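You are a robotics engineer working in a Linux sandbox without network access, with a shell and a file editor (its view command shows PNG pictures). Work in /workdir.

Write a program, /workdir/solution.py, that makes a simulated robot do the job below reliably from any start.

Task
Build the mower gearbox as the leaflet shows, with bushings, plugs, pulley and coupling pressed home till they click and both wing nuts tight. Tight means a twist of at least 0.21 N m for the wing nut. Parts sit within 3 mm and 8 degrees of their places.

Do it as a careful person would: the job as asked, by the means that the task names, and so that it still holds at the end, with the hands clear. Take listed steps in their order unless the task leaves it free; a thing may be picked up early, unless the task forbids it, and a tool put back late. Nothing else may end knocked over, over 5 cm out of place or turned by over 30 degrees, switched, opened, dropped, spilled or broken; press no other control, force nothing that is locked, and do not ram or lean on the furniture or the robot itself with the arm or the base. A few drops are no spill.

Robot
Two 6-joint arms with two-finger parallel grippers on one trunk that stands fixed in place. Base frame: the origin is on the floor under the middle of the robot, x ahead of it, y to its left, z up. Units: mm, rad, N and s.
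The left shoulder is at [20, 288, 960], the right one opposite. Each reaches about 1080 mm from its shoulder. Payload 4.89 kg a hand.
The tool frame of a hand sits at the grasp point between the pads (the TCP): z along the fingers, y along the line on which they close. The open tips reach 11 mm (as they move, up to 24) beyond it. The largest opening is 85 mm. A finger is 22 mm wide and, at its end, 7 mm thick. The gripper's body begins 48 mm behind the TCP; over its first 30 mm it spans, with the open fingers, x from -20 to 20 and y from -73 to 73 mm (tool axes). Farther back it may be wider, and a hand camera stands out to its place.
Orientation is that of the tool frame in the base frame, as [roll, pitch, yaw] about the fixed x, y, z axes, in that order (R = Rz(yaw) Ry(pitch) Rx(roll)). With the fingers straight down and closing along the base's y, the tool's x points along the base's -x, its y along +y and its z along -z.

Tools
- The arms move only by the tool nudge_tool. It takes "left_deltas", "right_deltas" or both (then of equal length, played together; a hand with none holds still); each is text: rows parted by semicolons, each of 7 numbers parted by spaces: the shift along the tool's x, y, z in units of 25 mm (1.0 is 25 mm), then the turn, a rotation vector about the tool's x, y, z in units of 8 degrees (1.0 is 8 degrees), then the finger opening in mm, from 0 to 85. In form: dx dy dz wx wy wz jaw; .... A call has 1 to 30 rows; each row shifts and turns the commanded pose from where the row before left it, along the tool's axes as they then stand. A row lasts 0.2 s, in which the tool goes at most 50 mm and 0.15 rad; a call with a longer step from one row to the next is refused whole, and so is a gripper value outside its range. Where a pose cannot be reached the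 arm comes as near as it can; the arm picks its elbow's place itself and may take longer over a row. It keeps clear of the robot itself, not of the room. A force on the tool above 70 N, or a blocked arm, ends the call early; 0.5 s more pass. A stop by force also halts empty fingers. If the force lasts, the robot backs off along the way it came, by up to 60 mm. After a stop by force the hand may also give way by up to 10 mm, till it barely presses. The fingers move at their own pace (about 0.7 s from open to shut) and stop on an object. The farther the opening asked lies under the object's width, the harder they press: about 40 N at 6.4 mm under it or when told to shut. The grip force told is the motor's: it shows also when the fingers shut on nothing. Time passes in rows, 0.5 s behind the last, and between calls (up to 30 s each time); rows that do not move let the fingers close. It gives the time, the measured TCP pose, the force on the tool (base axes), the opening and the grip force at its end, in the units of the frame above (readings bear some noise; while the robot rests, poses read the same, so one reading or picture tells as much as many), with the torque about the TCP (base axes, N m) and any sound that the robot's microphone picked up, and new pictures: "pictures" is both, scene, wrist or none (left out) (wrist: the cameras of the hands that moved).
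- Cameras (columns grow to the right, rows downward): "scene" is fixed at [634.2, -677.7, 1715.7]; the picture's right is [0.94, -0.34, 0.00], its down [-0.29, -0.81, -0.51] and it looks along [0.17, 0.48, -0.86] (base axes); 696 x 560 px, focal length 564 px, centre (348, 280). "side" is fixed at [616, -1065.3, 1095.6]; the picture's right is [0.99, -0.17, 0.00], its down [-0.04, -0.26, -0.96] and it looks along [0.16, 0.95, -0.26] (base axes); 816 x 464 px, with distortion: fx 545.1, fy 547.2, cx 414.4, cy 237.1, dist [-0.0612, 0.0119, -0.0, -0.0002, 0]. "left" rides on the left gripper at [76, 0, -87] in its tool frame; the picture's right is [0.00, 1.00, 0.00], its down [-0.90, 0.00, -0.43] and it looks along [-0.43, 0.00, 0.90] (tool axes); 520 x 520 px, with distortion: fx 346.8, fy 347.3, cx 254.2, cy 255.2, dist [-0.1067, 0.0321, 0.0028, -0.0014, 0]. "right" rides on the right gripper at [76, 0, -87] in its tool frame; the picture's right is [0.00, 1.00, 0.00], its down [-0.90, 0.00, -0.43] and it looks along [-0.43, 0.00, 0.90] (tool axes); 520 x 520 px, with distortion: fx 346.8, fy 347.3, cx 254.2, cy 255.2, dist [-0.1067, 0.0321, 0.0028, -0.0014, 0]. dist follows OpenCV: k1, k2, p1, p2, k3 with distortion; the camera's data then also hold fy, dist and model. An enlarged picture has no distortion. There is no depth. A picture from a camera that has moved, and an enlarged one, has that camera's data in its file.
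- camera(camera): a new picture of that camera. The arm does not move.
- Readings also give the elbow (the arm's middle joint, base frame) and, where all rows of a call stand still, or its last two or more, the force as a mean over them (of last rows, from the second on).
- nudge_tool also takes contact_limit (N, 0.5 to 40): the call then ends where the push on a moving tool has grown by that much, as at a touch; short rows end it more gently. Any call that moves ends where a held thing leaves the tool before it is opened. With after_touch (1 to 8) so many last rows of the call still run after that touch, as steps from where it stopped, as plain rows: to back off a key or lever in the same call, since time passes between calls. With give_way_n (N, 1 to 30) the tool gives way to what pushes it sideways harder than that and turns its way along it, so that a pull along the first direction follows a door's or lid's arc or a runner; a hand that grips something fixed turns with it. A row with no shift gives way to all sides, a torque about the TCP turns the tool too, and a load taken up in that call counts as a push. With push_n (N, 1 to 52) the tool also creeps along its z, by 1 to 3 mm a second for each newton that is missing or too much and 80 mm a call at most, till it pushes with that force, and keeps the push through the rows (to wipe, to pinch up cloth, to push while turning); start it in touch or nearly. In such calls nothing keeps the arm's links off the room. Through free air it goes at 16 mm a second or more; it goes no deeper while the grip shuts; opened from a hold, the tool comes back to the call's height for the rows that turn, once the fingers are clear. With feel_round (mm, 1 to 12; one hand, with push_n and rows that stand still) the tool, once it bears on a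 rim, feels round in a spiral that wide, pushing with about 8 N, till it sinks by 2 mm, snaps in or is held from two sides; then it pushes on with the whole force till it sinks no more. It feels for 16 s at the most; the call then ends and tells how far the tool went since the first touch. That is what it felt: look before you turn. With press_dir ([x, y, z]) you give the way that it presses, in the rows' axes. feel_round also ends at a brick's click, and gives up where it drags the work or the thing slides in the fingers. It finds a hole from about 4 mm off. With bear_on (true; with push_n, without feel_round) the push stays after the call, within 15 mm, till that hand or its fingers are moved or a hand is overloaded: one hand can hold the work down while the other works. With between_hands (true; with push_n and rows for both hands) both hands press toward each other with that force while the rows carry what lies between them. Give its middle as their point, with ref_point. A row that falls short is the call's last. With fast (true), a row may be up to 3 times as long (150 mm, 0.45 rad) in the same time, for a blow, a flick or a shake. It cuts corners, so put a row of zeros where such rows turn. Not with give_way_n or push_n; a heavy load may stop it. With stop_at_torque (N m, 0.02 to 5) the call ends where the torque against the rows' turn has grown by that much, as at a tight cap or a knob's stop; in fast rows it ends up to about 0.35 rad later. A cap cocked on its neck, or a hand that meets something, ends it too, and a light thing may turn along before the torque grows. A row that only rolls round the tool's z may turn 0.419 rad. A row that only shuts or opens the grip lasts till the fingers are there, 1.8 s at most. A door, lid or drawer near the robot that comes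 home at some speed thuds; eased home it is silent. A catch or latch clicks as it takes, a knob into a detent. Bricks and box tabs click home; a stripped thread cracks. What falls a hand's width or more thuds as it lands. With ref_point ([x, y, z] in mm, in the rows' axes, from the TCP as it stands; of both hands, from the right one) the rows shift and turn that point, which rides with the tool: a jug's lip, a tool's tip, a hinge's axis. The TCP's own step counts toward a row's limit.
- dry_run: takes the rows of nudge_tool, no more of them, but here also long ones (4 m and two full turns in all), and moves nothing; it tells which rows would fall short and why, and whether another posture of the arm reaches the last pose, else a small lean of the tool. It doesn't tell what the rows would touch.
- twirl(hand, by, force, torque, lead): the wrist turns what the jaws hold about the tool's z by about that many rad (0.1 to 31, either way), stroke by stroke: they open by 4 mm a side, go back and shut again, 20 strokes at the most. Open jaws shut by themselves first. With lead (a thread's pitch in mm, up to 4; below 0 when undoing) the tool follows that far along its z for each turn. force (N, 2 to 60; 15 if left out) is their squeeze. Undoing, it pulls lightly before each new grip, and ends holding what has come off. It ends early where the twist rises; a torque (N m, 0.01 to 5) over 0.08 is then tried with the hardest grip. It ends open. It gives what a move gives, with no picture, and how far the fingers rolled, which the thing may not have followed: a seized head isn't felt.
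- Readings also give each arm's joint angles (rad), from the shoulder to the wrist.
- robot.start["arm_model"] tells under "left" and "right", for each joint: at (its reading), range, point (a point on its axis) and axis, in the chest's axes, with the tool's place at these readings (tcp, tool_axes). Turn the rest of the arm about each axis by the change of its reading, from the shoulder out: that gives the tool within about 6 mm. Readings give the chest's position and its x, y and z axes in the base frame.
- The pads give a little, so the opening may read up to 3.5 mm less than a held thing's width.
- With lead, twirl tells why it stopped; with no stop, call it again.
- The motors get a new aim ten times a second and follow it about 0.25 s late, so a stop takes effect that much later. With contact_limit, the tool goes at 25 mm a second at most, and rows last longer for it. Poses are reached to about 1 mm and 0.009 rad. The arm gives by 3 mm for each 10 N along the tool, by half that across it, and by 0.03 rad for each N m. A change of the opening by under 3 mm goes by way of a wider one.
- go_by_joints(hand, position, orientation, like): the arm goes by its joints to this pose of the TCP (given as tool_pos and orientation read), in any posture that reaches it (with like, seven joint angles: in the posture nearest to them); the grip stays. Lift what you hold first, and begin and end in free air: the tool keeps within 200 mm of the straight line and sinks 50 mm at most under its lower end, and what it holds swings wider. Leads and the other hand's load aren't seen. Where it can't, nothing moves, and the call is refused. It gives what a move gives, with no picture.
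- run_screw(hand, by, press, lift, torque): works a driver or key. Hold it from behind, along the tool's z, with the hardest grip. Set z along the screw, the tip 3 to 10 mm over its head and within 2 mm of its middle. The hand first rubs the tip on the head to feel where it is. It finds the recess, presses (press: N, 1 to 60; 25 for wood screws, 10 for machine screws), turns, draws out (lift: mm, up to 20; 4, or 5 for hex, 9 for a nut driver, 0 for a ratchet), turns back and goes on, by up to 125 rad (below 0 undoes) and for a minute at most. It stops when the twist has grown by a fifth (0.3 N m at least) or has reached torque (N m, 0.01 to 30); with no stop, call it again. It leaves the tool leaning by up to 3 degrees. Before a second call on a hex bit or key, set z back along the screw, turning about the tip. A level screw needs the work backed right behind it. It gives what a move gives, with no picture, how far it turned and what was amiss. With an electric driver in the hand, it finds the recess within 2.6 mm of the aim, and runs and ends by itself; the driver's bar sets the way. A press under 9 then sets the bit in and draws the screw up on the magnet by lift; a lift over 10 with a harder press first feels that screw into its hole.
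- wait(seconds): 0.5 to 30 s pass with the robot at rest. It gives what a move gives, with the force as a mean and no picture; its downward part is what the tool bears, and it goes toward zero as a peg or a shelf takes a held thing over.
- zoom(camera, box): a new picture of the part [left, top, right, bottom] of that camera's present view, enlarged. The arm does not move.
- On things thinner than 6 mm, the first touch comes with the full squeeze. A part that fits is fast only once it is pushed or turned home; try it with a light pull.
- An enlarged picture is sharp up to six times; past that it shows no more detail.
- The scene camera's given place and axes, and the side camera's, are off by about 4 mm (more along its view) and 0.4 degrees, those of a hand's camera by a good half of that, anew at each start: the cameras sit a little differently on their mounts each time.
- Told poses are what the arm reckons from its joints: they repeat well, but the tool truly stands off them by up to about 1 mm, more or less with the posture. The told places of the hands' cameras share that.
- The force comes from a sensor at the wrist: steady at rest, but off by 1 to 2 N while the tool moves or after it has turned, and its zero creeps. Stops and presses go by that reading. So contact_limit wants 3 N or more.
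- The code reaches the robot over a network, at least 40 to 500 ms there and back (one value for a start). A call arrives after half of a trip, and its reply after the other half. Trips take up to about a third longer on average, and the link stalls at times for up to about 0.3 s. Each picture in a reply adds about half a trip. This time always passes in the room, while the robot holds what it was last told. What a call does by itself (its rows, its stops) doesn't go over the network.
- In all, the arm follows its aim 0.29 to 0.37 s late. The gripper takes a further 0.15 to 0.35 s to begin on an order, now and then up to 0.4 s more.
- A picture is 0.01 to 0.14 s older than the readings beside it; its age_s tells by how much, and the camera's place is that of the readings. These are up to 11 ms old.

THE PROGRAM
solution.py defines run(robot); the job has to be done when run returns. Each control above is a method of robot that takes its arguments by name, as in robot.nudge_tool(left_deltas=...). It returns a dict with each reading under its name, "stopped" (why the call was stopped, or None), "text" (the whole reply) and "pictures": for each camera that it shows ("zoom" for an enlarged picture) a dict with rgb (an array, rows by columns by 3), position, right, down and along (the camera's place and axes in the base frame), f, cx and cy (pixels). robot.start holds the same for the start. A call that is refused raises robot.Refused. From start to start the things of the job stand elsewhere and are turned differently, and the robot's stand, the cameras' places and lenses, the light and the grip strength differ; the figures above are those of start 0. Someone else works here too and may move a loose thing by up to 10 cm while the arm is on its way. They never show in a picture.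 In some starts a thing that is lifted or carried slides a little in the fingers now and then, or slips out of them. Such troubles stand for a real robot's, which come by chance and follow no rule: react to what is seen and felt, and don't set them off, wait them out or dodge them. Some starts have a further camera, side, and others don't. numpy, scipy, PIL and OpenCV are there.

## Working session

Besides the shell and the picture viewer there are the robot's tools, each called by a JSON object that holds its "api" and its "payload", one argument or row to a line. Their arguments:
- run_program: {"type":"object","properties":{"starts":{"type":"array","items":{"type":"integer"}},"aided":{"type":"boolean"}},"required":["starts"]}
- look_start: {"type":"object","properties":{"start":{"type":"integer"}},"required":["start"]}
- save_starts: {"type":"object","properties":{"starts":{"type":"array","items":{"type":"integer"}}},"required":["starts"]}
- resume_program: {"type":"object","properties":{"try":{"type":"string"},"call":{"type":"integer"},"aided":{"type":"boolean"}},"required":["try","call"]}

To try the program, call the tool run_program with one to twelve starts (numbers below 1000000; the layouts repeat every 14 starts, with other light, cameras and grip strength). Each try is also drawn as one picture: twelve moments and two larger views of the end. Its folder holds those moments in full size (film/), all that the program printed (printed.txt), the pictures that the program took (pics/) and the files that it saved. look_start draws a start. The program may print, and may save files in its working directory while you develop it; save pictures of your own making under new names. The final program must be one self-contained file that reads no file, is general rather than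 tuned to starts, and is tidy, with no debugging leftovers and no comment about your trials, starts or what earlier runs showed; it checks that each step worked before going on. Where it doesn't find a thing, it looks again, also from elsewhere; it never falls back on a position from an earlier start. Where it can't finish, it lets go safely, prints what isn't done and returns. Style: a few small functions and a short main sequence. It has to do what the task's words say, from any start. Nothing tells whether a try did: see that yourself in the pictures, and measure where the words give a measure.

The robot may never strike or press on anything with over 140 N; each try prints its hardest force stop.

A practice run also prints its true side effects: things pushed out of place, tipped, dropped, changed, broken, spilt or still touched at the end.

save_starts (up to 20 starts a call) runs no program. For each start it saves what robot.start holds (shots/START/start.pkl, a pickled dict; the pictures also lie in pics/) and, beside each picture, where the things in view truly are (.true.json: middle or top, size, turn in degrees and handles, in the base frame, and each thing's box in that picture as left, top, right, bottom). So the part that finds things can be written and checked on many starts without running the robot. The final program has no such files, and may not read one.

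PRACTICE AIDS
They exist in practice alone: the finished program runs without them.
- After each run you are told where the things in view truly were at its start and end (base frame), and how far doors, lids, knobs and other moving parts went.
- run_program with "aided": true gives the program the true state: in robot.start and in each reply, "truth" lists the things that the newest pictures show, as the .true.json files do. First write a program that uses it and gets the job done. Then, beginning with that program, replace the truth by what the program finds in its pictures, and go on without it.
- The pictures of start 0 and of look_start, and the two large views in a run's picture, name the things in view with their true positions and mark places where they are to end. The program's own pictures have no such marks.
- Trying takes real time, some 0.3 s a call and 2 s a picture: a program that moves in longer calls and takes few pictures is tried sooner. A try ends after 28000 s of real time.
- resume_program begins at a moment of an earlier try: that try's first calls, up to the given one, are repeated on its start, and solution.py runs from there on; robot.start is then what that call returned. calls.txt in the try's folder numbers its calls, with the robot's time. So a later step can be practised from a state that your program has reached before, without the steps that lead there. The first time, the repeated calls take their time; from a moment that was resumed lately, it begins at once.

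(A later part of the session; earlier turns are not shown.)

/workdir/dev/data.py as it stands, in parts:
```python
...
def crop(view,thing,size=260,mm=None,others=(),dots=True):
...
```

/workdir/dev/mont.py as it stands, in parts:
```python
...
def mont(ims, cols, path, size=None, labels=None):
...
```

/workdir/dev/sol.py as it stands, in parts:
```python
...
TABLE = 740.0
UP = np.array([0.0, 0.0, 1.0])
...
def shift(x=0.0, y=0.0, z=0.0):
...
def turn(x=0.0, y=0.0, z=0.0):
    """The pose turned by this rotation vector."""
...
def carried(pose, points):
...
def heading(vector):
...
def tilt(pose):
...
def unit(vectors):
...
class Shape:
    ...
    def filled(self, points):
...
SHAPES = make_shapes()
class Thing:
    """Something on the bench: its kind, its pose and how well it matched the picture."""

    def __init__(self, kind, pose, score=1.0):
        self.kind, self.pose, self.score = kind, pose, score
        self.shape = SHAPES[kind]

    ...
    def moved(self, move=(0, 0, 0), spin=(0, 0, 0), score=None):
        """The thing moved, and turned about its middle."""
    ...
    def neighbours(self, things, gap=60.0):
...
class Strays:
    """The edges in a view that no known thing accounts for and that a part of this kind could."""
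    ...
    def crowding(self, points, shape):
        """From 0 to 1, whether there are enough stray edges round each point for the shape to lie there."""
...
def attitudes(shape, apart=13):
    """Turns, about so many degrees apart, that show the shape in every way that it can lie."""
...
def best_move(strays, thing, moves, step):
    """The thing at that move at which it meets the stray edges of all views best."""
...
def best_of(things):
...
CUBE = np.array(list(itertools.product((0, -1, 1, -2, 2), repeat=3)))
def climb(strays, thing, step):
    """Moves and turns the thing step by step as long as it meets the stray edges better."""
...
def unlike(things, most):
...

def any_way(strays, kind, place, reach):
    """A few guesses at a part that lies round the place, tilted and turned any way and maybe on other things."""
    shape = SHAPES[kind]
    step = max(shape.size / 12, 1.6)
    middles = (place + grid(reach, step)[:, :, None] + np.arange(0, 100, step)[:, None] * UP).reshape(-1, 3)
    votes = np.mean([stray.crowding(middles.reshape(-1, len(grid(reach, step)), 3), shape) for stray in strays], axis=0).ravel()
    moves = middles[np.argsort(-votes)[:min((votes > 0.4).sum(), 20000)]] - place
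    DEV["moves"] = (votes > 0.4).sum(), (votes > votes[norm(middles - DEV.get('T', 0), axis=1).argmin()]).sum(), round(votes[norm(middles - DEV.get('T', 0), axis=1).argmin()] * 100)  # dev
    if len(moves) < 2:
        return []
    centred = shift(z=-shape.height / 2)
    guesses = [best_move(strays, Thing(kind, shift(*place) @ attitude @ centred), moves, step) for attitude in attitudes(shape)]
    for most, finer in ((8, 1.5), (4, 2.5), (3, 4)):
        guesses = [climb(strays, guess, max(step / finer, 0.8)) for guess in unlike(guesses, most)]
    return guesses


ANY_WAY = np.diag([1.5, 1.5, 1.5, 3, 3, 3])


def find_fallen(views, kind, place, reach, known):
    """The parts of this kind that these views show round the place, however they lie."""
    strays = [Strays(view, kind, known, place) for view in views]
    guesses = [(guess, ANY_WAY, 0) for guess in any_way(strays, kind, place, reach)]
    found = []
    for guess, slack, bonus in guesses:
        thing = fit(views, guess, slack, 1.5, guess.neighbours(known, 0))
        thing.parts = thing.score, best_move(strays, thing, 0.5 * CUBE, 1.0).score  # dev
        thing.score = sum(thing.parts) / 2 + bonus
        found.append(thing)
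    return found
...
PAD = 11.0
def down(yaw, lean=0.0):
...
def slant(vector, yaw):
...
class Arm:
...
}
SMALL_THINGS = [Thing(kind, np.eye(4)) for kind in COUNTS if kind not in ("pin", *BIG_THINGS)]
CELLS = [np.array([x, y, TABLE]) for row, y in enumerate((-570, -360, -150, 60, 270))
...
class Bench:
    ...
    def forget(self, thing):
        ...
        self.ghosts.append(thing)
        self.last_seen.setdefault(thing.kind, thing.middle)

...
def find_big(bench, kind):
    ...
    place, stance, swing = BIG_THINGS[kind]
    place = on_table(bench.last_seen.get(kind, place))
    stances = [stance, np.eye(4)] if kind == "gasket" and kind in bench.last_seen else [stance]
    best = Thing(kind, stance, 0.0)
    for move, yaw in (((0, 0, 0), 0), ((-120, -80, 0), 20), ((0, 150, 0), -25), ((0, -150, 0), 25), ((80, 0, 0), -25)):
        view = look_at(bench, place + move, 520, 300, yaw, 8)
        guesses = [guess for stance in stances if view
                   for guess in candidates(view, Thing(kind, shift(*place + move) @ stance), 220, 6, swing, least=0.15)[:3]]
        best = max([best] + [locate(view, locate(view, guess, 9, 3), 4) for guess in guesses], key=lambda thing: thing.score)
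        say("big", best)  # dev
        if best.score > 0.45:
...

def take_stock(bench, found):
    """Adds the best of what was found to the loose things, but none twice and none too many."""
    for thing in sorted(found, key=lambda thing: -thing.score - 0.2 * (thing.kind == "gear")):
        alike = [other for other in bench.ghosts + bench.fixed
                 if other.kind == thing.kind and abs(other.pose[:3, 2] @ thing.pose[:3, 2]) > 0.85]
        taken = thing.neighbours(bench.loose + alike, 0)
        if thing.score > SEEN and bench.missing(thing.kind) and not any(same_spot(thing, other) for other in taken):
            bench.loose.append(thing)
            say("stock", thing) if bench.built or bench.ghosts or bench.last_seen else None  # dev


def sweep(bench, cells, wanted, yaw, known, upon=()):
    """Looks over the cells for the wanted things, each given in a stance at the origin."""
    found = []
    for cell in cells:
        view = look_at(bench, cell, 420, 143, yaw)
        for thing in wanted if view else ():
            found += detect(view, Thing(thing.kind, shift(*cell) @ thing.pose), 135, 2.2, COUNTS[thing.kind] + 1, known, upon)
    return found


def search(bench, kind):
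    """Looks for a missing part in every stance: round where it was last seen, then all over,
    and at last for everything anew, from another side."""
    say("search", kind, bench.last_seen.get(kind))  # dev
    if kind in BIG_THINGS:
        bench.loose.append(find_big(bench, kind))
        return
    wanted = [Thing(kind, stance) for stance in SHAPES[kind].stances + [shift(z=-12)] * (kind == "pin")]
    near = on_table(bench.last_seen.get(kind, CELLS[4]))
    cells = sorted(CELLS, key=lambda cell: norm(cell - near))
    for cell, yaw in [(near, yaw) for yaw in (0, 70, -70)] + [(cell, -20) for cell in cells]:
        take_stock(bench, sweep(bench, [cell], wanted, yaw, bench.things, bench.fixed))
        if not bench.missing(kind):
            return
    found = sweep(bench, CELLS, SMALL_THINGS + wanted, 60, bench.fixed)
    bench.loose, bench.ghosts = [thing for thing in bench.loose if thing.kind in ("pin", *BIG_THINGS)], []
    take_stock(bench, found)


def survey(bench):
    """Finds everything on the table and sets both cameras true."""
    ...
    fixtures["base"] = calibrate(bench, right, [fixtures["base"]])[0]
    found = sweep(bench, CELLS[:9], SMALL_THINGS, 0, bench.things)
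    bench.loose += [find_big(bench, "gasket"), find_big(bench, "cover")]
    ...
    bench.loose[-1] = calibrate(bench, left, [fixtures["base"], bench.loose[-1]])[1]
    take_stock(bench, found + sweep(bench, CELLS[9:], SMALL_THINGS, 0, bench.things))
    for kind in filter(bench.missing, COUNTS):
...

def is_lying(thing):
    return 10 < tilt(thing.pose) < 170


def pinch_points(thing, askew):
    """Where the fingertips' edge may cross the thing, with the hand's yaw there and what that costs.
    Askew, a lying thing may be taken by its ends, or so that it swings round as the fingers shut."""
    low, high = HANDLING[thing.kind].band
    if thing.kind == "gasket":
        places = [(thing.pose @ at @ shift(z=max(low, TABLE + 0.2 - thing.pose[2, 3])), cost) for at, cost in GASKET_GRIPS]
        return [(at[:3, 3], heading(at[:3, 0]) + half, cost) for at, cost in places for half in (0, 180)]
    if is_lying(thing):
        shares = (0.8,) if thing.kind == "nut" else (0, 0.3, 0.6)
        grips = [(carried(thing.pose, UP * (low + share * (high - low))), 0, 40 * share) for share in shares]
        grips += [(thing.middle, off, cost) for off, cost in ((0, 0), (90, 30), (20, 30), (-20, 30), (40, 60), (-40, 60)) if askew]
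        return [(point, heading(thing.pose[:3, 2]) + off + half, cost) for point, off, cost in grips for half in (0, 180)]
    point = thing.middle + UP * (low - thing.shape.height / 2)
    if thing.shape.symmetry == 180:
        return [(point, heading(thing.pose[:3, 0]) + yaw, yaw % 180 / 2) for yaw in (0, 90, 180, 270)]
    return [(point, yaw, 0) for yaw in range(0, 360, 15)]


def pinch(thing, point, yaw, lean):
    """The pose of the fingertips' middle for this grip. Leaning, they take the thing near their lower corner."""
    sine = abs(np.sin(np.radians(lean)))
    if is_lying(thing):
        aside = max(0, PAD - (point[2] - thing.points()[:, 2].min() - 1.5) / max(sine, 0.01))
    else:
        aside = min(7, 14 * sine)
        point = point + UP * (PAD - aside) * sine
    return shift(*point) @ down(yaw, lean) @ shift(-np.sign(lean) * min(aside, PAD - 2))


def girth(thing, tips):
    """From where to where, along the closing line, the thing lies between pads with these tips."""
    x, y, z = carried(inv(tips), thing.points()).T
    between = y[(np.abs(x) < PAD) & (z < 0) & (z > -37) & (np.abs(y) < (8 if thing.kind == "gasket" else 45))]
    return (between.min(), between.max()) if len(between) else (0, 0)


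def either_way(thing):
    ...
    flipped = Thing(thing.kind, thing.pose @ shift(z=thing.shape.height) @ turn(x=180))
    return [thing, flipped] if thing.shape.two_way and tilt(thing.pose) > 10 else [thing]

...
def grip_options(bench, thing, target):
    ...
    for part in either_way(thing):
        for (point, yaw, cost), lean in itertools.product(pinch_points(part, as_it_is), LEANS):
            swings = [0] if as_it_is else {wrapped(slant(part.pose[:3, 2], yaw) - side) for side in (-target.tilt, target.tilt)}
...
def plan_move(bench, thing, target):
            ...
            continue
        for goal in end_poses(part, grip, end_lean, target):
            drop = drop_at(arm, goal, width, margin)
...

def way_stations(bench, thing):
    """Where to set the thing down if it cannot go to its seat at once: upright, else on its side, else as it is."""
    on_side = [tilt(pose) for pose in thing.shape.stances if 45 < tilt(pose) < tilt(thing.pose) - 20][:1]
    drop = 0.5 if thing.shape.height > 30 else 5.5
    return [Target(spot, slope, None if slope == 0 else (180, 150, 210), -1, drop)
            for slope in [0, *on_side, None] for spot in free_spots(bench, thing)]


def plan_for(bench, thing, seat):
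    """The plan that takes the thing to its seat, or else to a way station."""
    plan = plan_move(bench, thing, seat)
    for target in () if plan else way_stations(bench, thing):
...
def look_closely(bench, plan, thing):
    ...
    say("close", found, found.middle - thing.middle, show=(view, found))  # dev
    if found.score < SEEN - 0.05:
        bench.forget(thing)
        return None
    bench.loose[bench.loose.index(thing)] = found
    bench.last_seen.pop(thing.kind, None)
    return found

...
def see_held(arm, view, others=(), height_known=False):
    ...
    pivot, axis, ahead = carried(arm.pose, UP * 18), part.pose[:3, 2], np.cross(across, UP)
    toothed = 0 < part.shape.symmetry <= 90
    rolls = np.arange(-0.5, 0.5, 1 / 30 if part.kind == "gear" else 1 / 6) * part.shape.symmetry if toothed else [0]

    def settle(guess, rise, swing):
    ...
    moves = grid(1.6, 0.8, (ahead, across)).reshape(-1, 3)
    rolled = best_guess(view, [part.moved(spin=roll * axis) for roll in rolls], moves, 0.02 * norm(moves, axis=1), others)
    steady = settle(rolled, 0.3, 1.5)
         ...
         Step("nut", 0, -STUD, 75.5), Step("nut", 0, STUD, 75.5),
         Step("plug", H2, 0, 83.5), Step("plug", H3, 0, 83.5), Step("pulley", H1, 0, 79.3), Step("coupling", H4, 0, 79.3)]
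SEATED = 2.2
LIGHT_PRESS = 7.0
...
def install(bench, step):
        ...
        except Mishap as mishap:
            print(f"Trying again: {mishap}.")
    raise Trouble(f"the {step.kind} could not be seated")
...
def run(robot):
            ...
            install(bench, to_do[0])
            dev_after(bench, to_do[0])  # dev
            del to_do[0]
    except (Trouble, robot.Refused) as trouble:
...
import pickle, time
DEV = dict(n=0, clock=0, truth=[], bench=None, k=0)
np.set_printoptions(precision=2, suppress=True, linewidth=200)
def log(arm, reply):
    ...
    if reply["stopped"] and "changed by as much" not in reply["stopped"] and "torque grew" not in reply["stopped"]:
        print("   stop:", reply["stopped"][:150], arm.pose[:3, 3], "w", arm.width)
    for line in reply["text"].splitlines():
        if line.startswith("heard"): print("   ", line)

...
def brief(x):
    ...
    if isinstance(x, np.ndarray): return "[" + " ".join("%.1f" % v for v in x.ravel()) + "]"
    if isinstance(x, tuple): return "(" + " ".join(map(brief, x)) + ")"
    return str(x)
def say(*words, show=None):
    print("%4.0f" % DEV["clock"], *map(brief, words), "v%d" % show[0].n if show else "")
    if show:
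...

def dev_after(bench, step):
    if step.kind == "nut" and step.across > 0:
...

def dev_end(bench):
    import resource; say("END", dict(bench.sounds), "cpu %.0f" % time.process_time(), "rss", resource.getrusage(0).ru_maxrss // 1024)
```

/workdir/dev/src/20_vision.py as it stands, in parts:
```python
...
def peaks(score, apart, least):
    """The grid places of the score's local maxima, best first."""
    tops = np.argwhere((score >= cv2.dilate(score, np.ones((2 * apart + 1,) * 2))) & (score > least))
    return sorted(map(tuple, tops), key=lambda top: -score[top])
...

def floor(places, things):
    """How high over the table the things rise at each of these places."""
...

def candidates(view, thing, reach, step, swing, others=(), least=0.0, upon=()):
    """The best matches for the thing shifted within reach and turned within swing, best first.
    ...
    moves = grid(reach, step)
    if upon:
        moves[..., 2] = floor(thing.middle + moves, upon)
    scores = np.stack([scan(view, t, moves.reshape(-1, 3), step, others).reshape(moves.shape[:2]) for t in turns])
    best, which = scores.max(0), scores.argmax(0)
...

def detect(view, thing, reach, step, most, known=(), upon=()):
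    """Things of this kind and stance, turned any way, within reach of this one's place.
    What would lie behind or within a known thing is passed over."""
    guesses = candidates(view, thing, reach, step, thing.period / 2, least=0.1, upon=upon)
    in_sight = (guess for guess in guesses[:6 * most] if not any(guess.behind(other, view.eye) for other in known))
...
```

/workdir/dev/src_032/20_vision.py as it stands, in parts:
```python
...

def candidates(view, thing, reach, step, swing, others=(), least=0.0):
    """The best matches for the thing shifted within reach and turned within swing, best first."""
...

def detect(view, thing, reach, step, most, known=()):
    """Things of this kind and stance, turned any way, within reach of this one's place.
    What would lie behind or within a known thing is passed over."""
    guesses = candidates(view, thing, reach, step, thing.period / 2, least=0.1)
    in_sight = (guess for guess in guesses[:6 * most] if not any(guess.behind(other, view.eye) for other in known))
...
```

```bash
tail -n +17 /tmp/bash_jobs.1000/44c3159e944f/stdout; cat /tmp/bash_jobs.1000/44c3159e944f/stderr; cd /workdir/dev; cat data.py
```

```text
43 gear t62 (0.49 0.35: 11.2mm 180deg) (0.45 0.39: 0.1mm 0deg) (0.27 0.26: 39.0mm 86deg) 59698 250 100 17s BAD
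39 gasket t27 (0.70 0.44: 0.3mm 0deg) (0.36 0.23: 4.6mm 21deg) (0.20 0.12: 78.7mm 76deg) 7590 424 85 42s 
44 gear t180 (0.57 0.60: 0.1mm 0deg) (0.24 0.24: 3.7mm 22deg) (0.24 0.23: 50.5mm 72deg) 82723 34231 80 17s 
46 gasket t13 (0.77 0.56: 0.2mm 0deg) (0.30 0.14: 92.0mm 87deg) (0.19 0.15: 62.3mm 89deg) 7361 138 91 40s 
49 gear t0 (0.60 0.57: 0.3mm 0deg) (0.58 0.56: 11.3mm 180deg) (0.22 0.21: 18.5mm 157deg) 49289 94 100 15s 
50 gear t0 (0.54 0.59: 0.4mm 0deg) (0.49 0.52: 11.4mm 180deg) (0.20 0.28: 10.5mm 157deg) 37218 19 100 17s 
54 gasket t22 (0.76 0.61: 0.6mm 0deg) (0.44 0.37: 4.9mm 11deg) (0.30 0.24: 56.3mm 90deg) 6549 84 93 42s 
47 cover t31 (0.64 0.43: 0.2mm 0deg) (0.26 0.16: 2.2mm 24deg) (0.19 0.17: 30.8mm 10deg) 16655 338 99 132s 
56 gear t0 (0.53 0.50: 0.2mm 0deg) (0.49 0.49: 11.4mm 179deg) (0.22 0.23: 12.6mm 158deg) 41253 259 100 19s 
61 gear t0 (0.49 0.46: 0.4mm 0deg) (0.43 0.42: 11.4mm 180deg) (0.32 0.31: 33.4mm 180deg) 96868 4547 100 18s 
55 cover t179 (0.77 0.63: 0.8mm 0deg) (0.35 0.36: 154.4mm 25deg) (0.22 0.15: 21.8mm 143deg) 23038 45 100 160s 
63 gasket t24 (0.66 0.47: 0.3mm 0deg) (0.40 0.30: 56.7mm 46deg) (0.36 0.24: 60.0mm 39deg) 6386 49 95 49s 
62 cover t6 (0.68 0.51: 0.2mm 0deg) (0.23 0.18: 20.7mm 168deg) 17667 273 98 168s 

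real	15m58.343s
user	30m7.072s
sys	0m39.554s
import pickle,glob,numpy as np,cv2
from sol import *
from mont import mont
np.set_printoptions(precision=2,suppress=True,linewidth=200)
NAMES={'pinion shaft':'pinion','output gear shaft':'output','axle pin':'pin','double gear':'gear','spacer ring':'spacer','fiber gasket':'gasket','gearbox cover':'cover','flanged bushing':'bushing','wing nut':'nut','grease plug':'plug'}
def campose(P):
    T=np.eye(4); T[:3,:3]=np.array([P['right'],P['down'],P['along']]).T; T[:3,3]=P['position']; return T
def load(s):
    D=pickle.load(open(glob.glob(f'/workdir/runs/0[23][90]_start{s}/data.pkl')[0],'rb'))
    for v in D['views']:
        v['P']['rgb']=cv2.imdecode(v['P']['rgb'],1); v['T']=campose(v['P'])
    tr={}
    for v in D['views']:
        for t in v['truth']: tr[(t['name'],*t['centre'])]=t
    D['things']=[truth_thing(t) for t in tr.values() if t['name'] in NAMES]
    return D
def truth_thing(t):
    return Thing(NAMES[t['name']],shift(*t['centre'][:2],t['foot_top_z'][0])@turn(z=t['yaw']))
def draw(view,things,k=1,others=(),col=(255,0,255)):
    im=cv2.resize(view.rgb,None,fx=k,fy=k,interpolation=cv2.INTER_CUBIC)
    for t in things:
        for u in view.project(carried(t.pose,view.outline(t,others)[0])):
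            if abs(u).max()<2000: cv2.circle(im,(int(((u[0]+.5)*k-.5)*8),int(((u[1]+.5)*k-.5)*8)),7,col,-1,cv2.LINE_AA,3)
    return im
def crop(view,thing,size=260,mm=None,others=(),dots=True):
    g=view.grain(thing.middle); mm=mm or 1.15*np.hypot(2*thing.shape.radius,thing.shape.height)
    k=size/(mm/g); c=view.project(thing.middle)
    M=np.array([[-k,0,size/2+k*c[0]],[0,-k,size/2+k*c[1]]])
    im=cv2.warpAffine(view.rgb,M,(size,size),flags=cv2.INTER_CUBIC)
    if dots:
        for u in view.project(carried(thing.pose,view.outline(thing,others)[0])):
            u=M@[*u,1]; cv2.circle(im,(int(u[0]*8),int(u[1]*8)),6,(255,0,255),-1,cv2.LINE_AA,3)
    return im
```

```bash
cd /workdir/runs; grep -h "first nut again" 033_*/printed.txt; python3 - <<'E'
import glob,re,collections,numpy as np
D=collections.defaultdict(list)
for f in sorted(glob.glob('/workdir/runs/033_*/printed.txt')):
    last=None
    for l in open(f):
        if ' inspect ' in l:
            m=re.search(r'inspect (\w+)\(.* s([\d.]+)\) \[(\S+) (\S+) (\S+)\]',l); last=(m[1],float(m[2]),float(m[5]))
        if (' STEP ' in l or ' END ' in l) and last: D[last[0]].append(last[1:]); last=None
for k,v in D.items():
    v=np.array(v); print(k,len(v),'score',v[:,0].min(),np.median(v[:,0]),'h',v[:,1].min(),np.median(v[:,1]),v[:,1].max())
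E
grep -n -B6 -A6 "stopped on its way" 033_start200/printed.txt | cut -c1-200; grep -n -A14 "search nut" 033_start207/printed.txt | cut -c1-220 | head -30
```

```text
1268 first nut again 0.11 0.08 0.05 0.09 0.10 0.16 0.19 0.39 0.66 
1205 first nut again 0.07 0.03 0.03 0.05 0.07 0.11 0.11 0.24 0.47 0.49 0.52 
1265 first nut again 0.07 0.03 0.04 0.04 0.08 0.12 0.12 0.27 0.36 0.35 0.41 0.44 0.53 
1480 first nut again 0.11 0.08 0.09 0.09 0.14 0.16 0.16 0.35 0.41 0.46 0.40 0.57 
1285 first nut again 0.11 0.08 0.04 0.08 0.13 0.17 0.19 0.41 0.53 
1251 first nut again 0.11 0.10 0.08 0.08 0.12 0.14 0.18 0.35 0.41 0.52 
1114 first nut again 0.10 0.05 0.06 0.07 0.10 0.15 0.16 0.30 0.43 0.51 
1274 first nut again 0.12 0.09 0.07 0.11 0.10 0.15 0.16 0.33 0.55 
1277 first nut again 0.15 0.13 0.11 0.13 0.16 0.22 0.23 0.37 0.47 0.52 
bushing 40 score 0.78 0.825 h -0.7 0.3 1.6
pinion 9 score 0.64 0.74 h 0.1 0.8 1.1
pin 18 score 0.77 0.84 h -0.1 0.6 1.4
gear 18 score 0.62 0.665 h -0.1 0.55 1.4
spacer 18 score 0.53 0.655 h -0.4 0.8 1.7
output 9 score 0.64 0.67 h 0.6 1.6 2.0
gasket 9 score 0.58 0.72 h -0.5 -0.2 0.5
cover 9 score 0.55 0.62 h -0.4 0.0 0.4
nut 18 score 0.66 0.72 h -0.8 0.30000000000000004 1.0
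plug 18 score 0.8 0.84 h -0.7 0.55 1.6
pulley 9 score 0.79 0.82 h -0.1 1.1 2.0
coupling 9 score 0.68 0.73 h -0.1 0.7 1.9
264-1230 stroke 178.4 twist 0.30 [1.4 1.0 2.3] 
265-1246 stroke 77.0 twist 0.44 [-2.8 1.1 2.2] 
266-1249 inspect nut(870.6 -50.6 816.1 y-10 t0 s0.71) [-0.0 -0.1 0.6] v130
267-1268 first nut again 0.11 0.08 0.05 0.09 0.10 0.16 0.19 0.39 0.66 
268-1269 STEP plug 
269-1269 plan plug(954.9 60.4 740.0 y12 t0 s0.70) left [0.0 15.0] [0.0 15.0] (16.0 6.5 1.5) seat 
270:Trying again: the right arm was stopped on its way.
271-1278 plan plug(954.9 60.4 740.0 y12 t0 s0.70) left [0.0 15.0] [0.0 15.0] (16.0 6.5 1.5) seat 
272-1288 close plug(955.8 60.6 740.0 y13 t0 s0.76) [0.9 0.2 0.0] v131
273-1288 plan plug(955.8 60.6 740.0 y13 t0 s0.76) left [0.0 15.0] [0.0 15.0] (16.0 6.5 1.5) seat 
274-1294 picked 16.0 16.0 [-0.6 0.0 0.3] 
275-1298 held steady 0.68 [0.3 0.2 0.1] tilt 0.0 slid 0.69 [-0.2 0.2 0.6] tilt 0.0 v132
276-1298 align frame 0.41 [0.5 0.4 0.0] move [-0.6 -0.3 -5.8] [0.0 -0.0 -0.0] v132
8: 226 search nut None 
9- 295 survey base(829.6 -49.5 739.8 y-90 t0 s0.69) rack(925.9 -382.5 740.0 y-89 t0 s0.65) leaflet(1055.9 -131.7 740.3 y5 t0 s0.65) stand(935.6 206.1 739.9 y82 t0 s1.00) pin(926.9 -428.5 746.0 y-89 t0 s1.00) pin(927.7 -4
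10- 295 STEP bushing 
11- 295 plan bushing(945.3 16.9 740.0 y0 t0 s0.70) left [-15.0 15.0] [-15.0 15.0] (24.0 6.5 9) seat 
12- 311 close bushing(946.0 17.1 739.9 y2 t0 s0.70) [0.7 0.2 -0.0] v41
13- 311 plan bushing(946.0 17.1 739.9 y2 t0 s0.70) left [-15.0 15.0] [-15.0 15.0] (24.0 6.5 9) seat 
14- 317 picked 23.7 24.0 [0.6 -0.2 0.1] 
15- 320 held steady 0.77 [0.3 -0.0 -0.1] tilt 0.7 slid 0.77 [0.4 -0.1 -0.3] tilt 0.7 v42
16- 320 align frame 0.15 [0.3 -0.1 0.0] move [0.5 0.5 -6.6] [0.3 -0.6 -0.0] v42
17- 323 held steady 0.79 [-0.0 0.0 -0.0] tilt 0.7 slid 0.79 [-0.0 0.0 0.0] tilt 0.7 v43
18- 323 align frame 0.12 [0.2 0.2 -0.0] move [0.3 0.3 -3.0] [-0.1 -0.7 -0.0] v43
19- 325 held steady 0.78 [-0.0 0.0 0.0] tilt 0.0 slid 0.78 [-0.1 0.0 0.0] tilt 0.0 v44
20- 325 align frame 0.12 [0.2 -0.0 -0.0] move [0.6 0.1 -2.3] [0.0 0.0 -0.0] v44
21- 330 sunk 8.9 [0.6 -0.6 -0.2] 
22- 332 inspect bushing(829.6 11.4 757.8 y1 t0 s0.73) [0.1 0.2 1.8] v45
```

```bash
cd /workdir/runs; grep -h "SLID" 033_*/printed.txt | cut -c1-150 | head -60; grep -h -B1 -A1 "stroke" 033_start201/printed.txt | grep stroke | head -30
```

```text
 682 SLID steady 0.65 [-0.4 0.0 -0.6] tilt 0.0 slid 0.75 [-2.7 0.1 -1.0] tilt 0.6 v109
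 994 SLID steady 0.64 [0.3 -0.1 -0.2] tilt 0.0 slid 0.69 [1.0 -0.8 -1.6] tilt 0.3 v125
 707 SLID steady 0.64 [-0.0 0.0 0.4] tilt 0.7 slid 0.70 [0.0 -0.2 0.9] tilt 1.0 v108
 784 SLID steady 0.59 [-0.2 0.3 -0.2] tilt 0.9 slid 0.72 [-0.2 2.2 -1.6] tilt 0.7 v119
1026 SLID steady 0.62 [0.1 0.3 -0.2] tilt 0.7 slid 0.67 [0.4 -1.0 -2.2] tilt 0.8 v125
 638 SLID steady 0.60 [0.1 0.2 -0.9] tilt 0.9 slid 0.65 [0.1 -0.3 -1.5] tilt 1.0 v85
 675 SLID steady 0.23 [0.1 -0.2 0.0] tilt 0.2 slid 0.71 [0.0 0.2 -6.8] tilt 0.0 v114
1057 SLID steady 0.66 [0.3 0.4 -0.2] tilt 1.0 slid 0.70 [1.0 1.7 -2.3] tilt 1.3 v129
 806 stroke 180.2 twist -0.02 [-1.3 -0.6 1.6] 
 819 stroke 180.1 twist -0.03 [0.0 3.4 3.8] 
 832 stroke 180.1 twist -0.02 [1.0 0.0 1.9] 
 846 stroke 179.9 twist -0.03 [-0.5 -2.3 2.9] 
 859 stroke 180.1 twist -0.01 [-1.5 -0.7 3.2] 
 872 stroke 179.8 twist -0.01 [-4.3 -3.6 3.1] 
 885 stroke 180.1 twist -0.01 [-0.7 0.6 2.6] 
 899 stroke 180.3 twist 0.00 [-0.3 0.3 2.1] 
 912 stroke 180.0 twist -0.01 [2.1 1.8 1.7] 
 926 stroke 180.3 twist -0.02 [-1.3 0.2 2.7] 
 939 stroke 180.0 twist -0.04 [-2.8 -4.2 2.3] 
 953 stroke 180.4 twist -0.03 [2.2 1.6 1.7] 
 972 stroke 64.0 twist 0.42 [0.6 -0.1 1.9] 
1020 stroke 180.0 twist -0.02 [0.6 -2.4 -0.1] 
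1034 stroke 180.1 twist -0.01 [-0.1 -1.8 0.3] 
1046 stroke 180.2 twist -0.03 [-0.2 -1.2 0.2] 
1060 stroke 179.9 twist -0.02 [-0.8 0.4 -0.2] 
1072 stroke 180.1 twist 0.00 [-1.0 1.4 -0.1] 
1086 stroke 180.6 twist -0.02 [1.2 -1.6 -0.7] 
1099 stroke 179.9 twist -0.03 [-2.2 2.1 0.2] 
1112 stroke 179.6 twist 0.02 [0.2 -1.7 -0.3] 
1124 stroke 179.8 twist -0.01 [-1.3 3.3 -0.1] 
1137 stroke 179.8 twist -0.02 [-0.7 0.5 0.2] 
1150 stroke 179.9 twist -0.02 [-0.7 1.0 -0.8] 
1163 stroke 180.0 twist 0.02 [0.5 -1.7 0.5] 
1182 stroke 68.4 twist 0.45 [-0.6 0.1 3.8] 
```

```bash
cd /workdir/dev; cat t9.py; python3 - <<'E'
from data import *
for k in COUNTS: print(k,[(round(tilt(p)),round(heading(inv(p)[:3,2]))) for p in SHAPES[k].stances])
E
```

```text
# planner on toppled parts: t9.py KIND...
from data import *
import sol,time,sys
sol.say=lambda *a,**k:None
BIG=pickle.load(open('BIG.pkl','rb')); st=pickle.load(open('../shots/0/start.pkl','rb')); B=BIG[99]
class R: start=st
for kind in sys.argv[1:]:
  step=[s for s in STEPS if s.kind==kind][-1]; how=HANDLING[kind]
  for stance in SHAPES[kind].stances[1:]:
    out=[]; t0=time.process_time()
    for pos,yaw in (((720,-330),0),((720,-330),90),((720,-330),180),((1000,-520),0),((1000,-520),90),((1000,-520),180)):
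        b=Bench(R); b.fixtures=dict(base=Thing('base',B['base']),rack=Thing('rack',B['rack']),leaflet=Thing('leaflet',B['leaflet']))
        b.built={s:Thing(s.kind,seat_in(b.fixtures['base'],s)) for s in STEPS[:STEPS.index(step)]}
        th=Thing(kind,shift(*pos,TABLE)@turn(z=yaw)@stance); b.loose=[th]
        T=Target(seat_in(b.fixtures['base'],step)[:3,3],0,None,how.low,how.high); txt=''
        for hop in range(4):
            try: p=plan_for(b,th,T)
            except Trouble: txt+='FAIL'; break
            txt+='%.0f>%.0f%s w%.0f'%(yaw_and_lean(p.grip)[1],yaw_and_lean(p.goal)[1],'!'*int(p.spare<5),p.width)
            if p.target is T: txt+=' d%.0f'%p.drop; break
            th=Thing(kind,p.goal@inv(p.grip)@p.part.pose); b.loose=[th]; txt+=' t%.0f/'%tilt(th.pose)
        out.append(txt)
    print(kind,'t%.0f'%tilt(stance),'%.0fs'%(time.process_time()-t0),' | '.join(out),flush=True)
bushing [(0, 0), (80, 180), (180, 180)]
pinion [(0, 0), (104, 180)]
pin [(0, 0), (90, 180)]
gear [(0, 0), (180, 180)]
spacer [(0, 0), (90, 180)]
output [(0, 0), (62, 180), (90, 180), (127, 180)]
gasket [(0, 0), (100, 84)]
cover [(0, 0), (90, 84)]
nut [(0, 0), (90, 99), (90, 75), (115, 90), (121, 180)]
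plug [(0, 0), (90, 180), (180, 180)]
pulley [(0, 0), (90, 180), (180, 180)]
coupling [(0, 0), (90, 180), (180, 180)]
```

```bash
cd /workdir/dev; python3 - <<'E'
def sub(p,a,b,n=1):
    s=open(p).read(); assert s.count(a)>=1,(p,a); open(p,'w').write(s.replace(a,b) if n==0 else s.replace(a,b,n))
def between(p,a,b,new):
    s=open(p).read(); i=s.index(a); j=s.index(b,i) if b else len(s); open(p,'w').write(s[:i]+new+s[j:])
V='src/20_vision.py'; F='src/25_fallen.py'; B='src/40_bench.py'; P='src/50_plan.py'; W='src/60_work.py'; S='src/10_shapes.py'; D='src/90_dev.py'
between(V,'def floor(','def candidates(','')
sub(V,'others=(), least=0.0, upon=()):','others=(), least=0.0):')
sub(V,''' best first.
    Where it comes over one of the things in upon, it is taken to lie on that."""''',''' best first."""''')
sub(V,'''    if upon:
        moves[..., 2] = floor(thing.middle + moves, upon)
''','')
sub(V,'most, known=(), upon=()):','most, known=()):')
sub(V,'least=0.1, upon=upon)','least=0.1)')
between(F,'def any_way(',None,'''def any_way(strays, kind, place, reach):
    """A few guesses at a part that lies round the place, tilted and turned any way and maybe on other things."""
    shape = SHAPES[kind]
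    step = max(shape.size / 12, 1.6)
    moves = grid(reach, step).reshape(-1, 3) + np.arange(0, 100, step)[:, None, None] * UP
    votes = np.mean([stray.crowding(place + moves.swapaxes(0, 1), shape).T for stray in strays], axis=0).ravel()
    moves = moves.reshape(-1, 3)[np.argsort(-votes)[:min((votes > 0.4).sum(), 20000)]]
    if len(moves) < 2:
        return []
    centred = shift(z=-shape.height / 2)
    guesses = [best_move(strays, Thing(kind, shift(*place) @ attitude @ centred), moves, step) for attitude in attitudes(shape)]
    for most, finer in ((8, 1.5), (4, 2.5), (3, 4)):
        guesses = [climb(strays, guess, max(step / finer, 0.8)) for guess in unlike(guesses, most)]
    return guesses


def best_match(strays, guesses, known):
    """The guess that, fitted to all the views, explains the most without lying within the table or a known thing."""
    views, weighed = [stray.view for stray in strays], []
    for guess in guesses:
        others = guess.neighbours(known, 0)
        thing = fit(views, guess, np.diag([1.5, 1.5, 1.5, 3, 3, 3]), 2.0, others)
        points = thing.points()
        buried = np.any([points[:, 2] < TABLE - 3] + [o.shape.filled(carried(inv(o.pose), points)) for o in others], axis=0)
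        thing.parts = thing.score, best_move(strays, thing, 0.5 * CUBE, 1.0).score, buried.mean()  # dev
        thing.score = (thing.score + best_move(strays, thing, 0.5 * CUBE, 1.0).score - max(0, buried.mean() - 0.1)) / 2
        weighed.append(((thing.score - 0.25) * sum(len(view.outline(thing, others)[0]) for view in views), thing))
    DEV["weighed"] = weighed  # dev
    return max(weighed, key=lambda pair: pair[0])[1]
''')
between(B,'def take_stock(','def survey(','''def take_stock(bench, found):
    """Adds the best of what was found to the loose things, but none twice and none too many."""
    for thing in sorted(found, key=lambda thing: -thing.score - 0.2 * (thing.kind == "gear")):
        doubt = 0.1 * sum(ghost.kind == thing.kind and same_spot(thing, ghost) for ghost in bench.ghosts)
        taken = [] if thing.sure else bench.loose + [other for other in bench.fixed if other.kind == thing.kind]
        if thing.score - doubt > SEEN and bench.missing(thing.kind) and not any(same_spot(thing, other) for other in taken):
            bench.loose.append(thing)
            say("stock", thing) if bench.built or bench.ghosts or bench.last_seen else None  # dev


def sweep(bench, cells, yaw, known):
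    """Looks over the cells for small parts that stand upright."""
    found = []
    for cell in cells:
        view = look_at(bench, cell, 420, 143, yaw)
        for kind in SMALL_THINGS if view else ():
            found += detect(view, Thing(kind, shift(*cell)), 135, 2.2, COUNTS[kind] + 1, known)
    return found


def look_round(bench, kind, point, distance, reach):
    """The stray edges round the point, as they show from three sides."""
    views = [look_at(bench, point, distance, reach, yaw) for yaw in (0, 70, -70)]
    return [Strays(view, kind, bench.things, point) for view in views if view]


def examine(bench, kind, place):
    """Looks for a part that lies any way round the place, and checks from close by what it finds."""
    shape, known = SHAPES[kind], bench.things
    distance, reach = (520, 220) if kind in BIG_THINGS else (420, 130)
    strays = look_round(bench, kind, place, distance, reach + shape.size / 2)
    guesses = any_way(strays, kind, place, reach) if strays else []
    for stray, stance in itertools.product(strays[:2], shape.stances):
        guesses += detect(stray.view, Thing(kind, shift(*place) @ stance), reach, reach / 60, 1, known)
    best = best_match(strays, guesses, known) if guesses else None
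    say("examined", place, best, getattr(best, "parts", 0), show=best and (strays[0].view, best))  # dev
    if best and best.score > 0.27:
        strays = look_round(bench, kind, best.middle, 190 + shape.size, 25 + shape.size) or strays
        guesses = [climb(strays, guess, 1.2) for guess in unlike(guesses, 5) if same_spot(guess, best)]
        best = best_match(strays, guesses + [best], known)
        best.sure = True
        say("checked", best, best.parts, show=(strays[0].view, best))  # dev
        take_stock(bench, [best])


def search(bench, kind):
    """Looks for a missing part: round where it was last seen, then all over, and at last for everything anew."""
    say("search", kind, bench.last_seen.get(kind))  # dev
    near = on_table(bench.last_seen.get(kind, CELLS[4]))
    cells = CELLS[::2] if kind in BIG_THINGS else CELLS
    for place in [near] + sorted(cells, key=lambda cell: norm(cell - near)):
        examine(bench, kind, place)
        if not bench.missing(kind):
            return
    found = sweep(bench, CELLS, 60, bench.fixed)
    bench.loose, bench.ghosts = [thing for thing in bench.loose if thing.sure or thing.kind not in SMALL_THINGS], []
    take_stock(bench, found)


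''')
sub(B,'SMALL_THINGS = [Thing(kind, np.eye(4)) for kind in COUNTS','SMALL_THINGS = [kind for kind in COUNTS')
sub(B,'sweep(bench, CELLS[:9], SMALL_THINGS, 0, bench.things)','sweep(bench, CELLS[:9], 0, bench.things)')
sub(B,'sweep(bench, CELLS[9:], SMALL_THINGS, 0, bench.things)','sweep(bench, CELLS[9:], 0, bench.things)')
between(B,'    place = on_table(bench.last_seen.get(kind, place))','        say("big"','''    best = Thing(kind, stance, 0.0)
    for move, yaw in (((0, 0), 0), ((-120, -80), 20), ((0, 150), -25), ((0, -150), 25), ((80, 0), -25)):
        point = on_table(np.add(place, move))
        view = look_at(bench, point, 520, 300, yaw, 8)
        guesses = candidates(view, Thing(kind, shift(*point) @ stance), 220, 6, swing, least=0.15)[:3] if view else []
        best = best_of([best] + [locate(view, locate(view, guess, 9, 3), 4) for guess in guesses])
''')
sub(S,'''    """Something on the bench: its kind, its pose and how well it matched the picture."""
''','''    """Something on the bench: its kind, its pose and how well it matched the picture."""

    sure = False  # whether it has been measured from several sides
''')
# planning
between(P,'def is_lying(','def girth(','''def is_lying(thing):
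    return 50 < tilt(thing.pose) < 130


def pinch_points(thing, target):
    """Where the fingertips' edge may cross the thing, with the hand's yaw there and what that costs.
    To be moved as it is, a lying thing may be taken by its ends, or so that it swings round as the fingers shut."""
    (low, high), axis = HANDLING[thing.kind].band, thing.pose[:3, 2]
    if is_lying(thing) and thing.kind != "gasket":
        shares = (0.8,) if thing.kind == "nut" else (0, 0.3, 0.6)
        grips = [(carried(thing.pose, UP * (low + share * (high - low))), 0, 40 * share) for share in shares]
        grips += [(thing.middle, 0, 30)] * int(target.point[2] == TABLE)
        grips += [(thing.middle, off, 30 + abs(off) % 90) for off in (90, 20, -20, 40, -40) if target.tilt is None]
        return [(point, heading(axis) + off + half, cost) for point, off, cost in grips for half in (0, 180)]
    point = thing.middle + np.sign(axis[2]) * axis * (low - thing.shape.height / 2)
    if thing.kind == "gasket":
        places = [(thing.pose @ at, cost) for at, cost in GASKET_GRIPS]
        grips = [(at[:3, 3] + UP * max(low, TABLE + 0.2 - at[2, 3]), heading(at[:3, 0]) + half, cost) for at, cost in places for half in (0, 180)]
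    elif thing.shape.symmetry == 180:
        grips = [(point, heading(thing.pose[:3, 0]) + yaw, yaw % 180 / 2) for yaw in (0, 90, 180, 270)]
    else:
        grips = [(point, yaw, 0) for yaw in range(0, 360, 15)]
    return [(point, yaw, cost + 300 * max(0, abs(axis @ turn(z=yaw)[:3, 1]) - 0.09)) for point, yaw, cost in grips]


def pinch(thing, point, yaw, lean):
    """The pose of the fingertips' middle for this grip. Leaning, they take the thing near their lower corner."""
    if is_lying(thing):
        sine, room = abs(np.sin(np.radians(lean))), point[2] - thing.points()[:, 2].min() - 1.5
        aside = np.clip(PAD - room / max(sine, 0.01), 0, PAD - 2)
        return shift(*point) @ down(yaw, lean) @ shift(-np.sign(lean) * aside, 0, np.clip(room - PAD * sine, 0, 4))
    up = thing.pose[:3, 2] * np.sign(thing.pose[2, 2])
    sine = np.sin(np.radians(lean + slant(up, yaw)))
    aside = min(7, 14 * abs(sine))
    return shift(*point + up * (PAD - aside) * abs(sine)) @ down(yaw, lean) @ shift(-np.sign(sine) * aside)


def squared(thing, tips):
    """The thing as it lies once the pads have shut on it, unless they take it by its ends or by its edge."""
    axis, across = thing.pose[:3, 2], tips[:3, 1]
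    if abs(axis @ across) > 0.9 or thing.kind == "gasket":
        return thing
    spin = unit(np.cross(across, axis)) * np.degrees(np.arcsin(axis @ across))
    return Thing(thing.kind, shift(*tips[:3, 3]) @ turn(*spin) @ shift(*-tips[:3, 3]) @ thing.pose)


''')
sub(P,'pinch_points(part, as_it_is)','pinch_points(part, target)')
sub(P,'tilt(thing.pose) > 10 else [thing]','is_lying(thing) else [thing]')
sub(P,'''        for goal in end_poses(part, grip, end_lean, target):''','''        part = squared(part, tips)
        for goal in end_poses(part, grip, end_lean, target):''')
between(P,'def way_stations(','def plan_for(','''def way_stations(bench, thing):
    """Where to set the thing down if it cannot go to its seat at once: upright, else on its side,
    else so far round that it falls upright, else as it is."""
    slopes = [tilt(pose) for pose in thing.shape.stances if 45 < tilt(pose) < tilt(thing.pose) - 20][:1]
    slopes += [60] * int(tilt(thing.pose) > 130)
    drop = 0.5 if thing.shape.height > 30 else 5.5
    return [Target(spot, slope, None if slope == 0 else (180, 150, 210), -1, 20 if slope == 60 else drop)
            for slope in [0, *slopes, None] for spot in free_spots(bench, thing)]


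''')
# work
sub(W,'''    if found.score < SEEN - 0.05:
        bench.forget(thing)''','''    if thing.sure and found.score < thing.score:
        return thing
    if found.score < SEEN - 0.05:
        bench.forget(thing)''')
sub(W,'''    bench.loose[bench.loose.index(thing)] = found
    bench.last_seen.pop(thing.kind, None)
''','''    bench.loose[bench.loose.index(thing)] = found
''')
sub(B,'self.last_seen.setdefault(thing.kind, thing.middle)','self.last_seen[thing.kind] = thing.middle')
sub(W,'''    toothed = 0 < part.shape.symmetry <= 90
    rolls = np.arange(-0.5, 0.5, 1 / 30 if part.kind == "gear" else 1 / 6) * part.shape.symmetry if toothed else [0]
''','')
sub(W,'[part.moved(spin=roll * axis) for roll in rolls]','rolls(part)')
sub(W,'SEATED = 2.2','SEATED = 3.0')
sub(W,'Step("pulley", H1, 0, 79.3), Step("coupling", H4, 0, 79.3)','Step("pulley", H1, 0, 79.8), Step("coupling", H4, 0, 79.8)')
sub(W,'            dev_after(bench, to_do[0])  # dev\n','')
between(D,'def dev_after(','def dev_end(','')
sub(D,'DEV = dict(','''def print_log(*words):
    with open("log.txt", "a") as f: print(*words, file=f)


DEV = dict(''')
sub(D,'print("   stop:"','print_log("   stop:"')
sub(D,'print("   ", line)','print_log("   ", line)')
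sub(D,'    print("%4.0f"','    print_log("%4.0f"')
sub(D,'''resource.getrusage(0).ru_maxrss // 1024)''','''resource.getrusage(0).ru_maxrss // 1024)
    print("END", DEV["clock"], len(bench.built), dict(snap=bench.sounds["snap"], pop=bench.sounds["pop"]))''')
sub(D,'if isinstance(x, tuple): return "(" + " ".join(map(brief, x)) + ")"','if isinstance(x, tuple): return "(" + " ".join("%.2f" % v if isinstance(v, float) else brief(v) for v in x) + ")"')
sub(W,'''            print(f"Trying again: {mishap}.")''','''            say("again", mishap)  # dev
            print(f"Trying again: {mishap}.")''')
E
cat src/[0-9]*.py > sol.py
cat > t18.py <<'E'
from t13 import *
import sol
from multiprocessing import Pool
class Bn:
    def __init__(s,known): s.things=known; s.ghosts=[]; s.loose=[]; s.fixed=[]; s.built={}; s.last_seen={}
    def missing(s,k): return True
def work(i):
    if L[i] is None: return
    V,close,known,cell,T=scene(i); k=T.kind
    t0=time.process_time(); out=[]
    sets=[V,[close]+V[1:]]
    sol.look_round=lambda b,kind,p,d,r:[Strays(v,kind,known,p) for v in sets.pop(0)]
    e=lambda g:'(%.2f %.2f %.2f: %.1fmm %.0fdeg)'%(*g.parts,norm(g.middle-T.middle),axerr(g,T))
    sol.say=lambda *a,**k: out.append(e(k['show'][1])) if k.get('show') else None
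    b=Bn(known); examine(b,k,cell); F=b.loose
    print(i,k,'t%.0f'%tilt(T.pose),*out,'%.0fs'%(time.process_time()-t0),'BAD' if not F or norm(F[0].middle-T.middle)>3 or axerr(F[0],T)>6 else '',flush=True)
if __name__=='__main__':
    Pool(2).map(work,[i for i,c in enumerate(C) if c['kind'] in sys.argv[1:] or str(i) in sys.argv[1:]],1)
E
export OMP_NUM_THREADS=1 OPENBLAS_NUM_THREADS=1; time timeout 570 python3 t18.py pin pinion output 43 44 49 1 61 34
```

```text
0 pin t90 (0.53 0.48 0.02: 0.9mm 3deg) (0.46 0.50 0.00: 0.2mm 0deg) 9s 
1 gear t7 (0.62 0.56 0.05: 0.2mm 0deg) (0.57 0.61 0.03: 0.2mm 0deg) 18s 
4 pin t90 (0.48 0.52 0.12: 2.7mm 4deg) (0.54 0.55 0.09: 0.2mm 0deg) 11s 
2 output t38 (0.55 0.55 0.00: 0.2mm 0deg) (0.52 0.56 0.00: 0.2mm 0deg) 21s 
9 pin t30 (0.62 0.36 0.03: 0.2mm 0deg) (0.63 0.36 0.02: 0.1mm 0deg) 10s 
12 pin t0 (0.64 0.62 0.00: 0.1mm 0deg) (0.61 0.67 0.00: 0.1mm 0deg) 9s 
10 output t62 (0.52 0.50 0.10: 0.2mm 0deg) (0.55 0.54 0.09: 1.0mm 0deg) 20s 
18 pin t31 (0.43 0.38 0.41: 35.6mm 37deg) 9s BAD
20 pinion t86 (0.47 0.42 0.00: 0.2mm 0deg) (0.42 0.48 0.00: 0.2mm 0deg) 14s 
19 output t93 (0.51 0.48 0.01: 0.2mm 0deg) (0.51 0.55 0.01: 0.1mm 0deg) 21s 
21 pin t30 (0.60 0.43 0.22: 4.3mm 7deg) (0.49 0.42 0.21: 4.0mm 7deg) 13s BAD
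25 pin t92 (0.50 0.50 0.17: 2.1mm 3deg) (0.48 0.55 0.15: 1.8mm 3deg) 14s 
27 pin t91 (0.52 0.51 0.00: 1.0mm 3deg) (0.54 0.57 0.00: 0.8mm 3deg) 15s 
26 output t61 (0.57 0.59 0.00: 0.2mm 0deg) (0.53 0.65 0.00: 0.1mm 0deg) 28s 
33 pin t30 (0.41 0.44 0.38: 45.7mm 35deg) (0.37 0.40 0.36: 45.6mm 35deg) 18s BAD
34 gear t0 (0.51 0.52 0.29: 71.6mm 0deg) (0.53 0.54 0.29: 71.6mm 0deg) 21s BAD
35 pinion t95 (0.52 0.45 0.00: 0.1mm 0deg) (0.55 0.51 0.00: 0.1mm 0deg) 19s 
36 pin t90 (0.48 0.43 0.07: 1.7mm 2deg) (0.42 0.50 0.04: 0.2mm 2deg) 14s 
40 pin t90 (0.70 0.64 0.03: 0.2mm 0deg) (0.57 0.58 0.12: 0.6mm 0deg) 10s 
37 output t62 (0.42 0.49 0.02: 0.2mm 0deg) (0.43 0.53 0.02: 0.1mm 0deg) 29s 
41 pin t0 (0.54 0.52 0.00: 0.7mm 0deg) (0.56 0.59 0.00: 0.2mm 0deg) 14s 
43 gear t62 (0.45 0.39 0.00: 0.1mm 0deg) (0.48 0.52 0.00: 0.2mm 0deg) 26s 
42 output t0 (0.61 0.53 0.00: 0.1mm 0deg) (0.54 0.59 0.00: 0.2mm 0deg) 33s 
45 pinion t142 (0.49 0.44 0.01: 0.4mm 0deg) (0.57 0.51 0.00: 0.3mm 0deg) 24s 
44 gear t180 (0.57 0.60 0.11: 0.1mm 0deg) (0.57 0.62 0.11: 0.1mm 0deg) 28s 
48 pin t31 (0.64 0.52 0.18: 3.7mm 6deg) (0.54 0.51 0.03: 0.5mm 1deg) 15s 
49 gear t0 (0.61 0.57 0.07: 0.3mm 0deg) (0.56 0.60 0.07: 0.0mm 0deg) 27s 
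51 pinion t104 (0.48 0.49 0.00: 2.6mm 1deg) (0.49 0.51 0.00: 2.5mm 1deg) 23s 
53 pin t90 (0.66 0.55 0.14: 0.7mm 1deg) (0.56 0.52 0.09: 0.3mm 1deg) 16s 
52 output t95 (0.53 0.48 0.00: 0.3mm 0deg) (0.46 0.39 0.00: 0.1mm 0deg) 31s 
57 pin t91 (0.54 0.52 0.00: 0.2mm 1deg) (0.44 0.52 0.00: 0.2mm 1deg) 12s 
58 pin t90 (0.56 0.39 0.22: 2.0mm 1deg) (0.51 0.42 0.16: 1.1mm 1deg) 12s 
59 pinion t103 (0.38 0.27 0.00: 2.3mm 6deg) (0.35 0.30 0.00: 2.0mm 5deg) 23s BAD
60 output t62 (0.58 0.50 0.00: 0.4mm 0deg) (0.49 0.44 0.00: 0.2mm 0deg) 25s 
61 gear t0 (0.49 0.46 0.00: 0.4mm 0deg) (0.51 0.51 0.00: 0.4mm 0deg) 23s 
real	5m42.434s
user	10m7.595s
sys	0m50.618s
```

```bash
cd /workdir/dev; cat > t19.py <<'E'
from t13 import *
ims=[];lab=[]
for i in map(int,sys.argv[1:]):
    V,close,known,cell,T=scene(i)
    for v in V+[close]:
        ims.append(crop(v,T,300,mm=150,dots=v is not V[0],others=T.neighbours(known,0))); lab.append('%d %.2f'%(i,fit([v],T,np.eye(6)*.3,1.5,T.neighbours(known,0)).score))
mont(ims,4,'/workdir/pics/m.png',300,lab)
E
python3 t19.py 59 18 33 34
```

```text
(no output)
```

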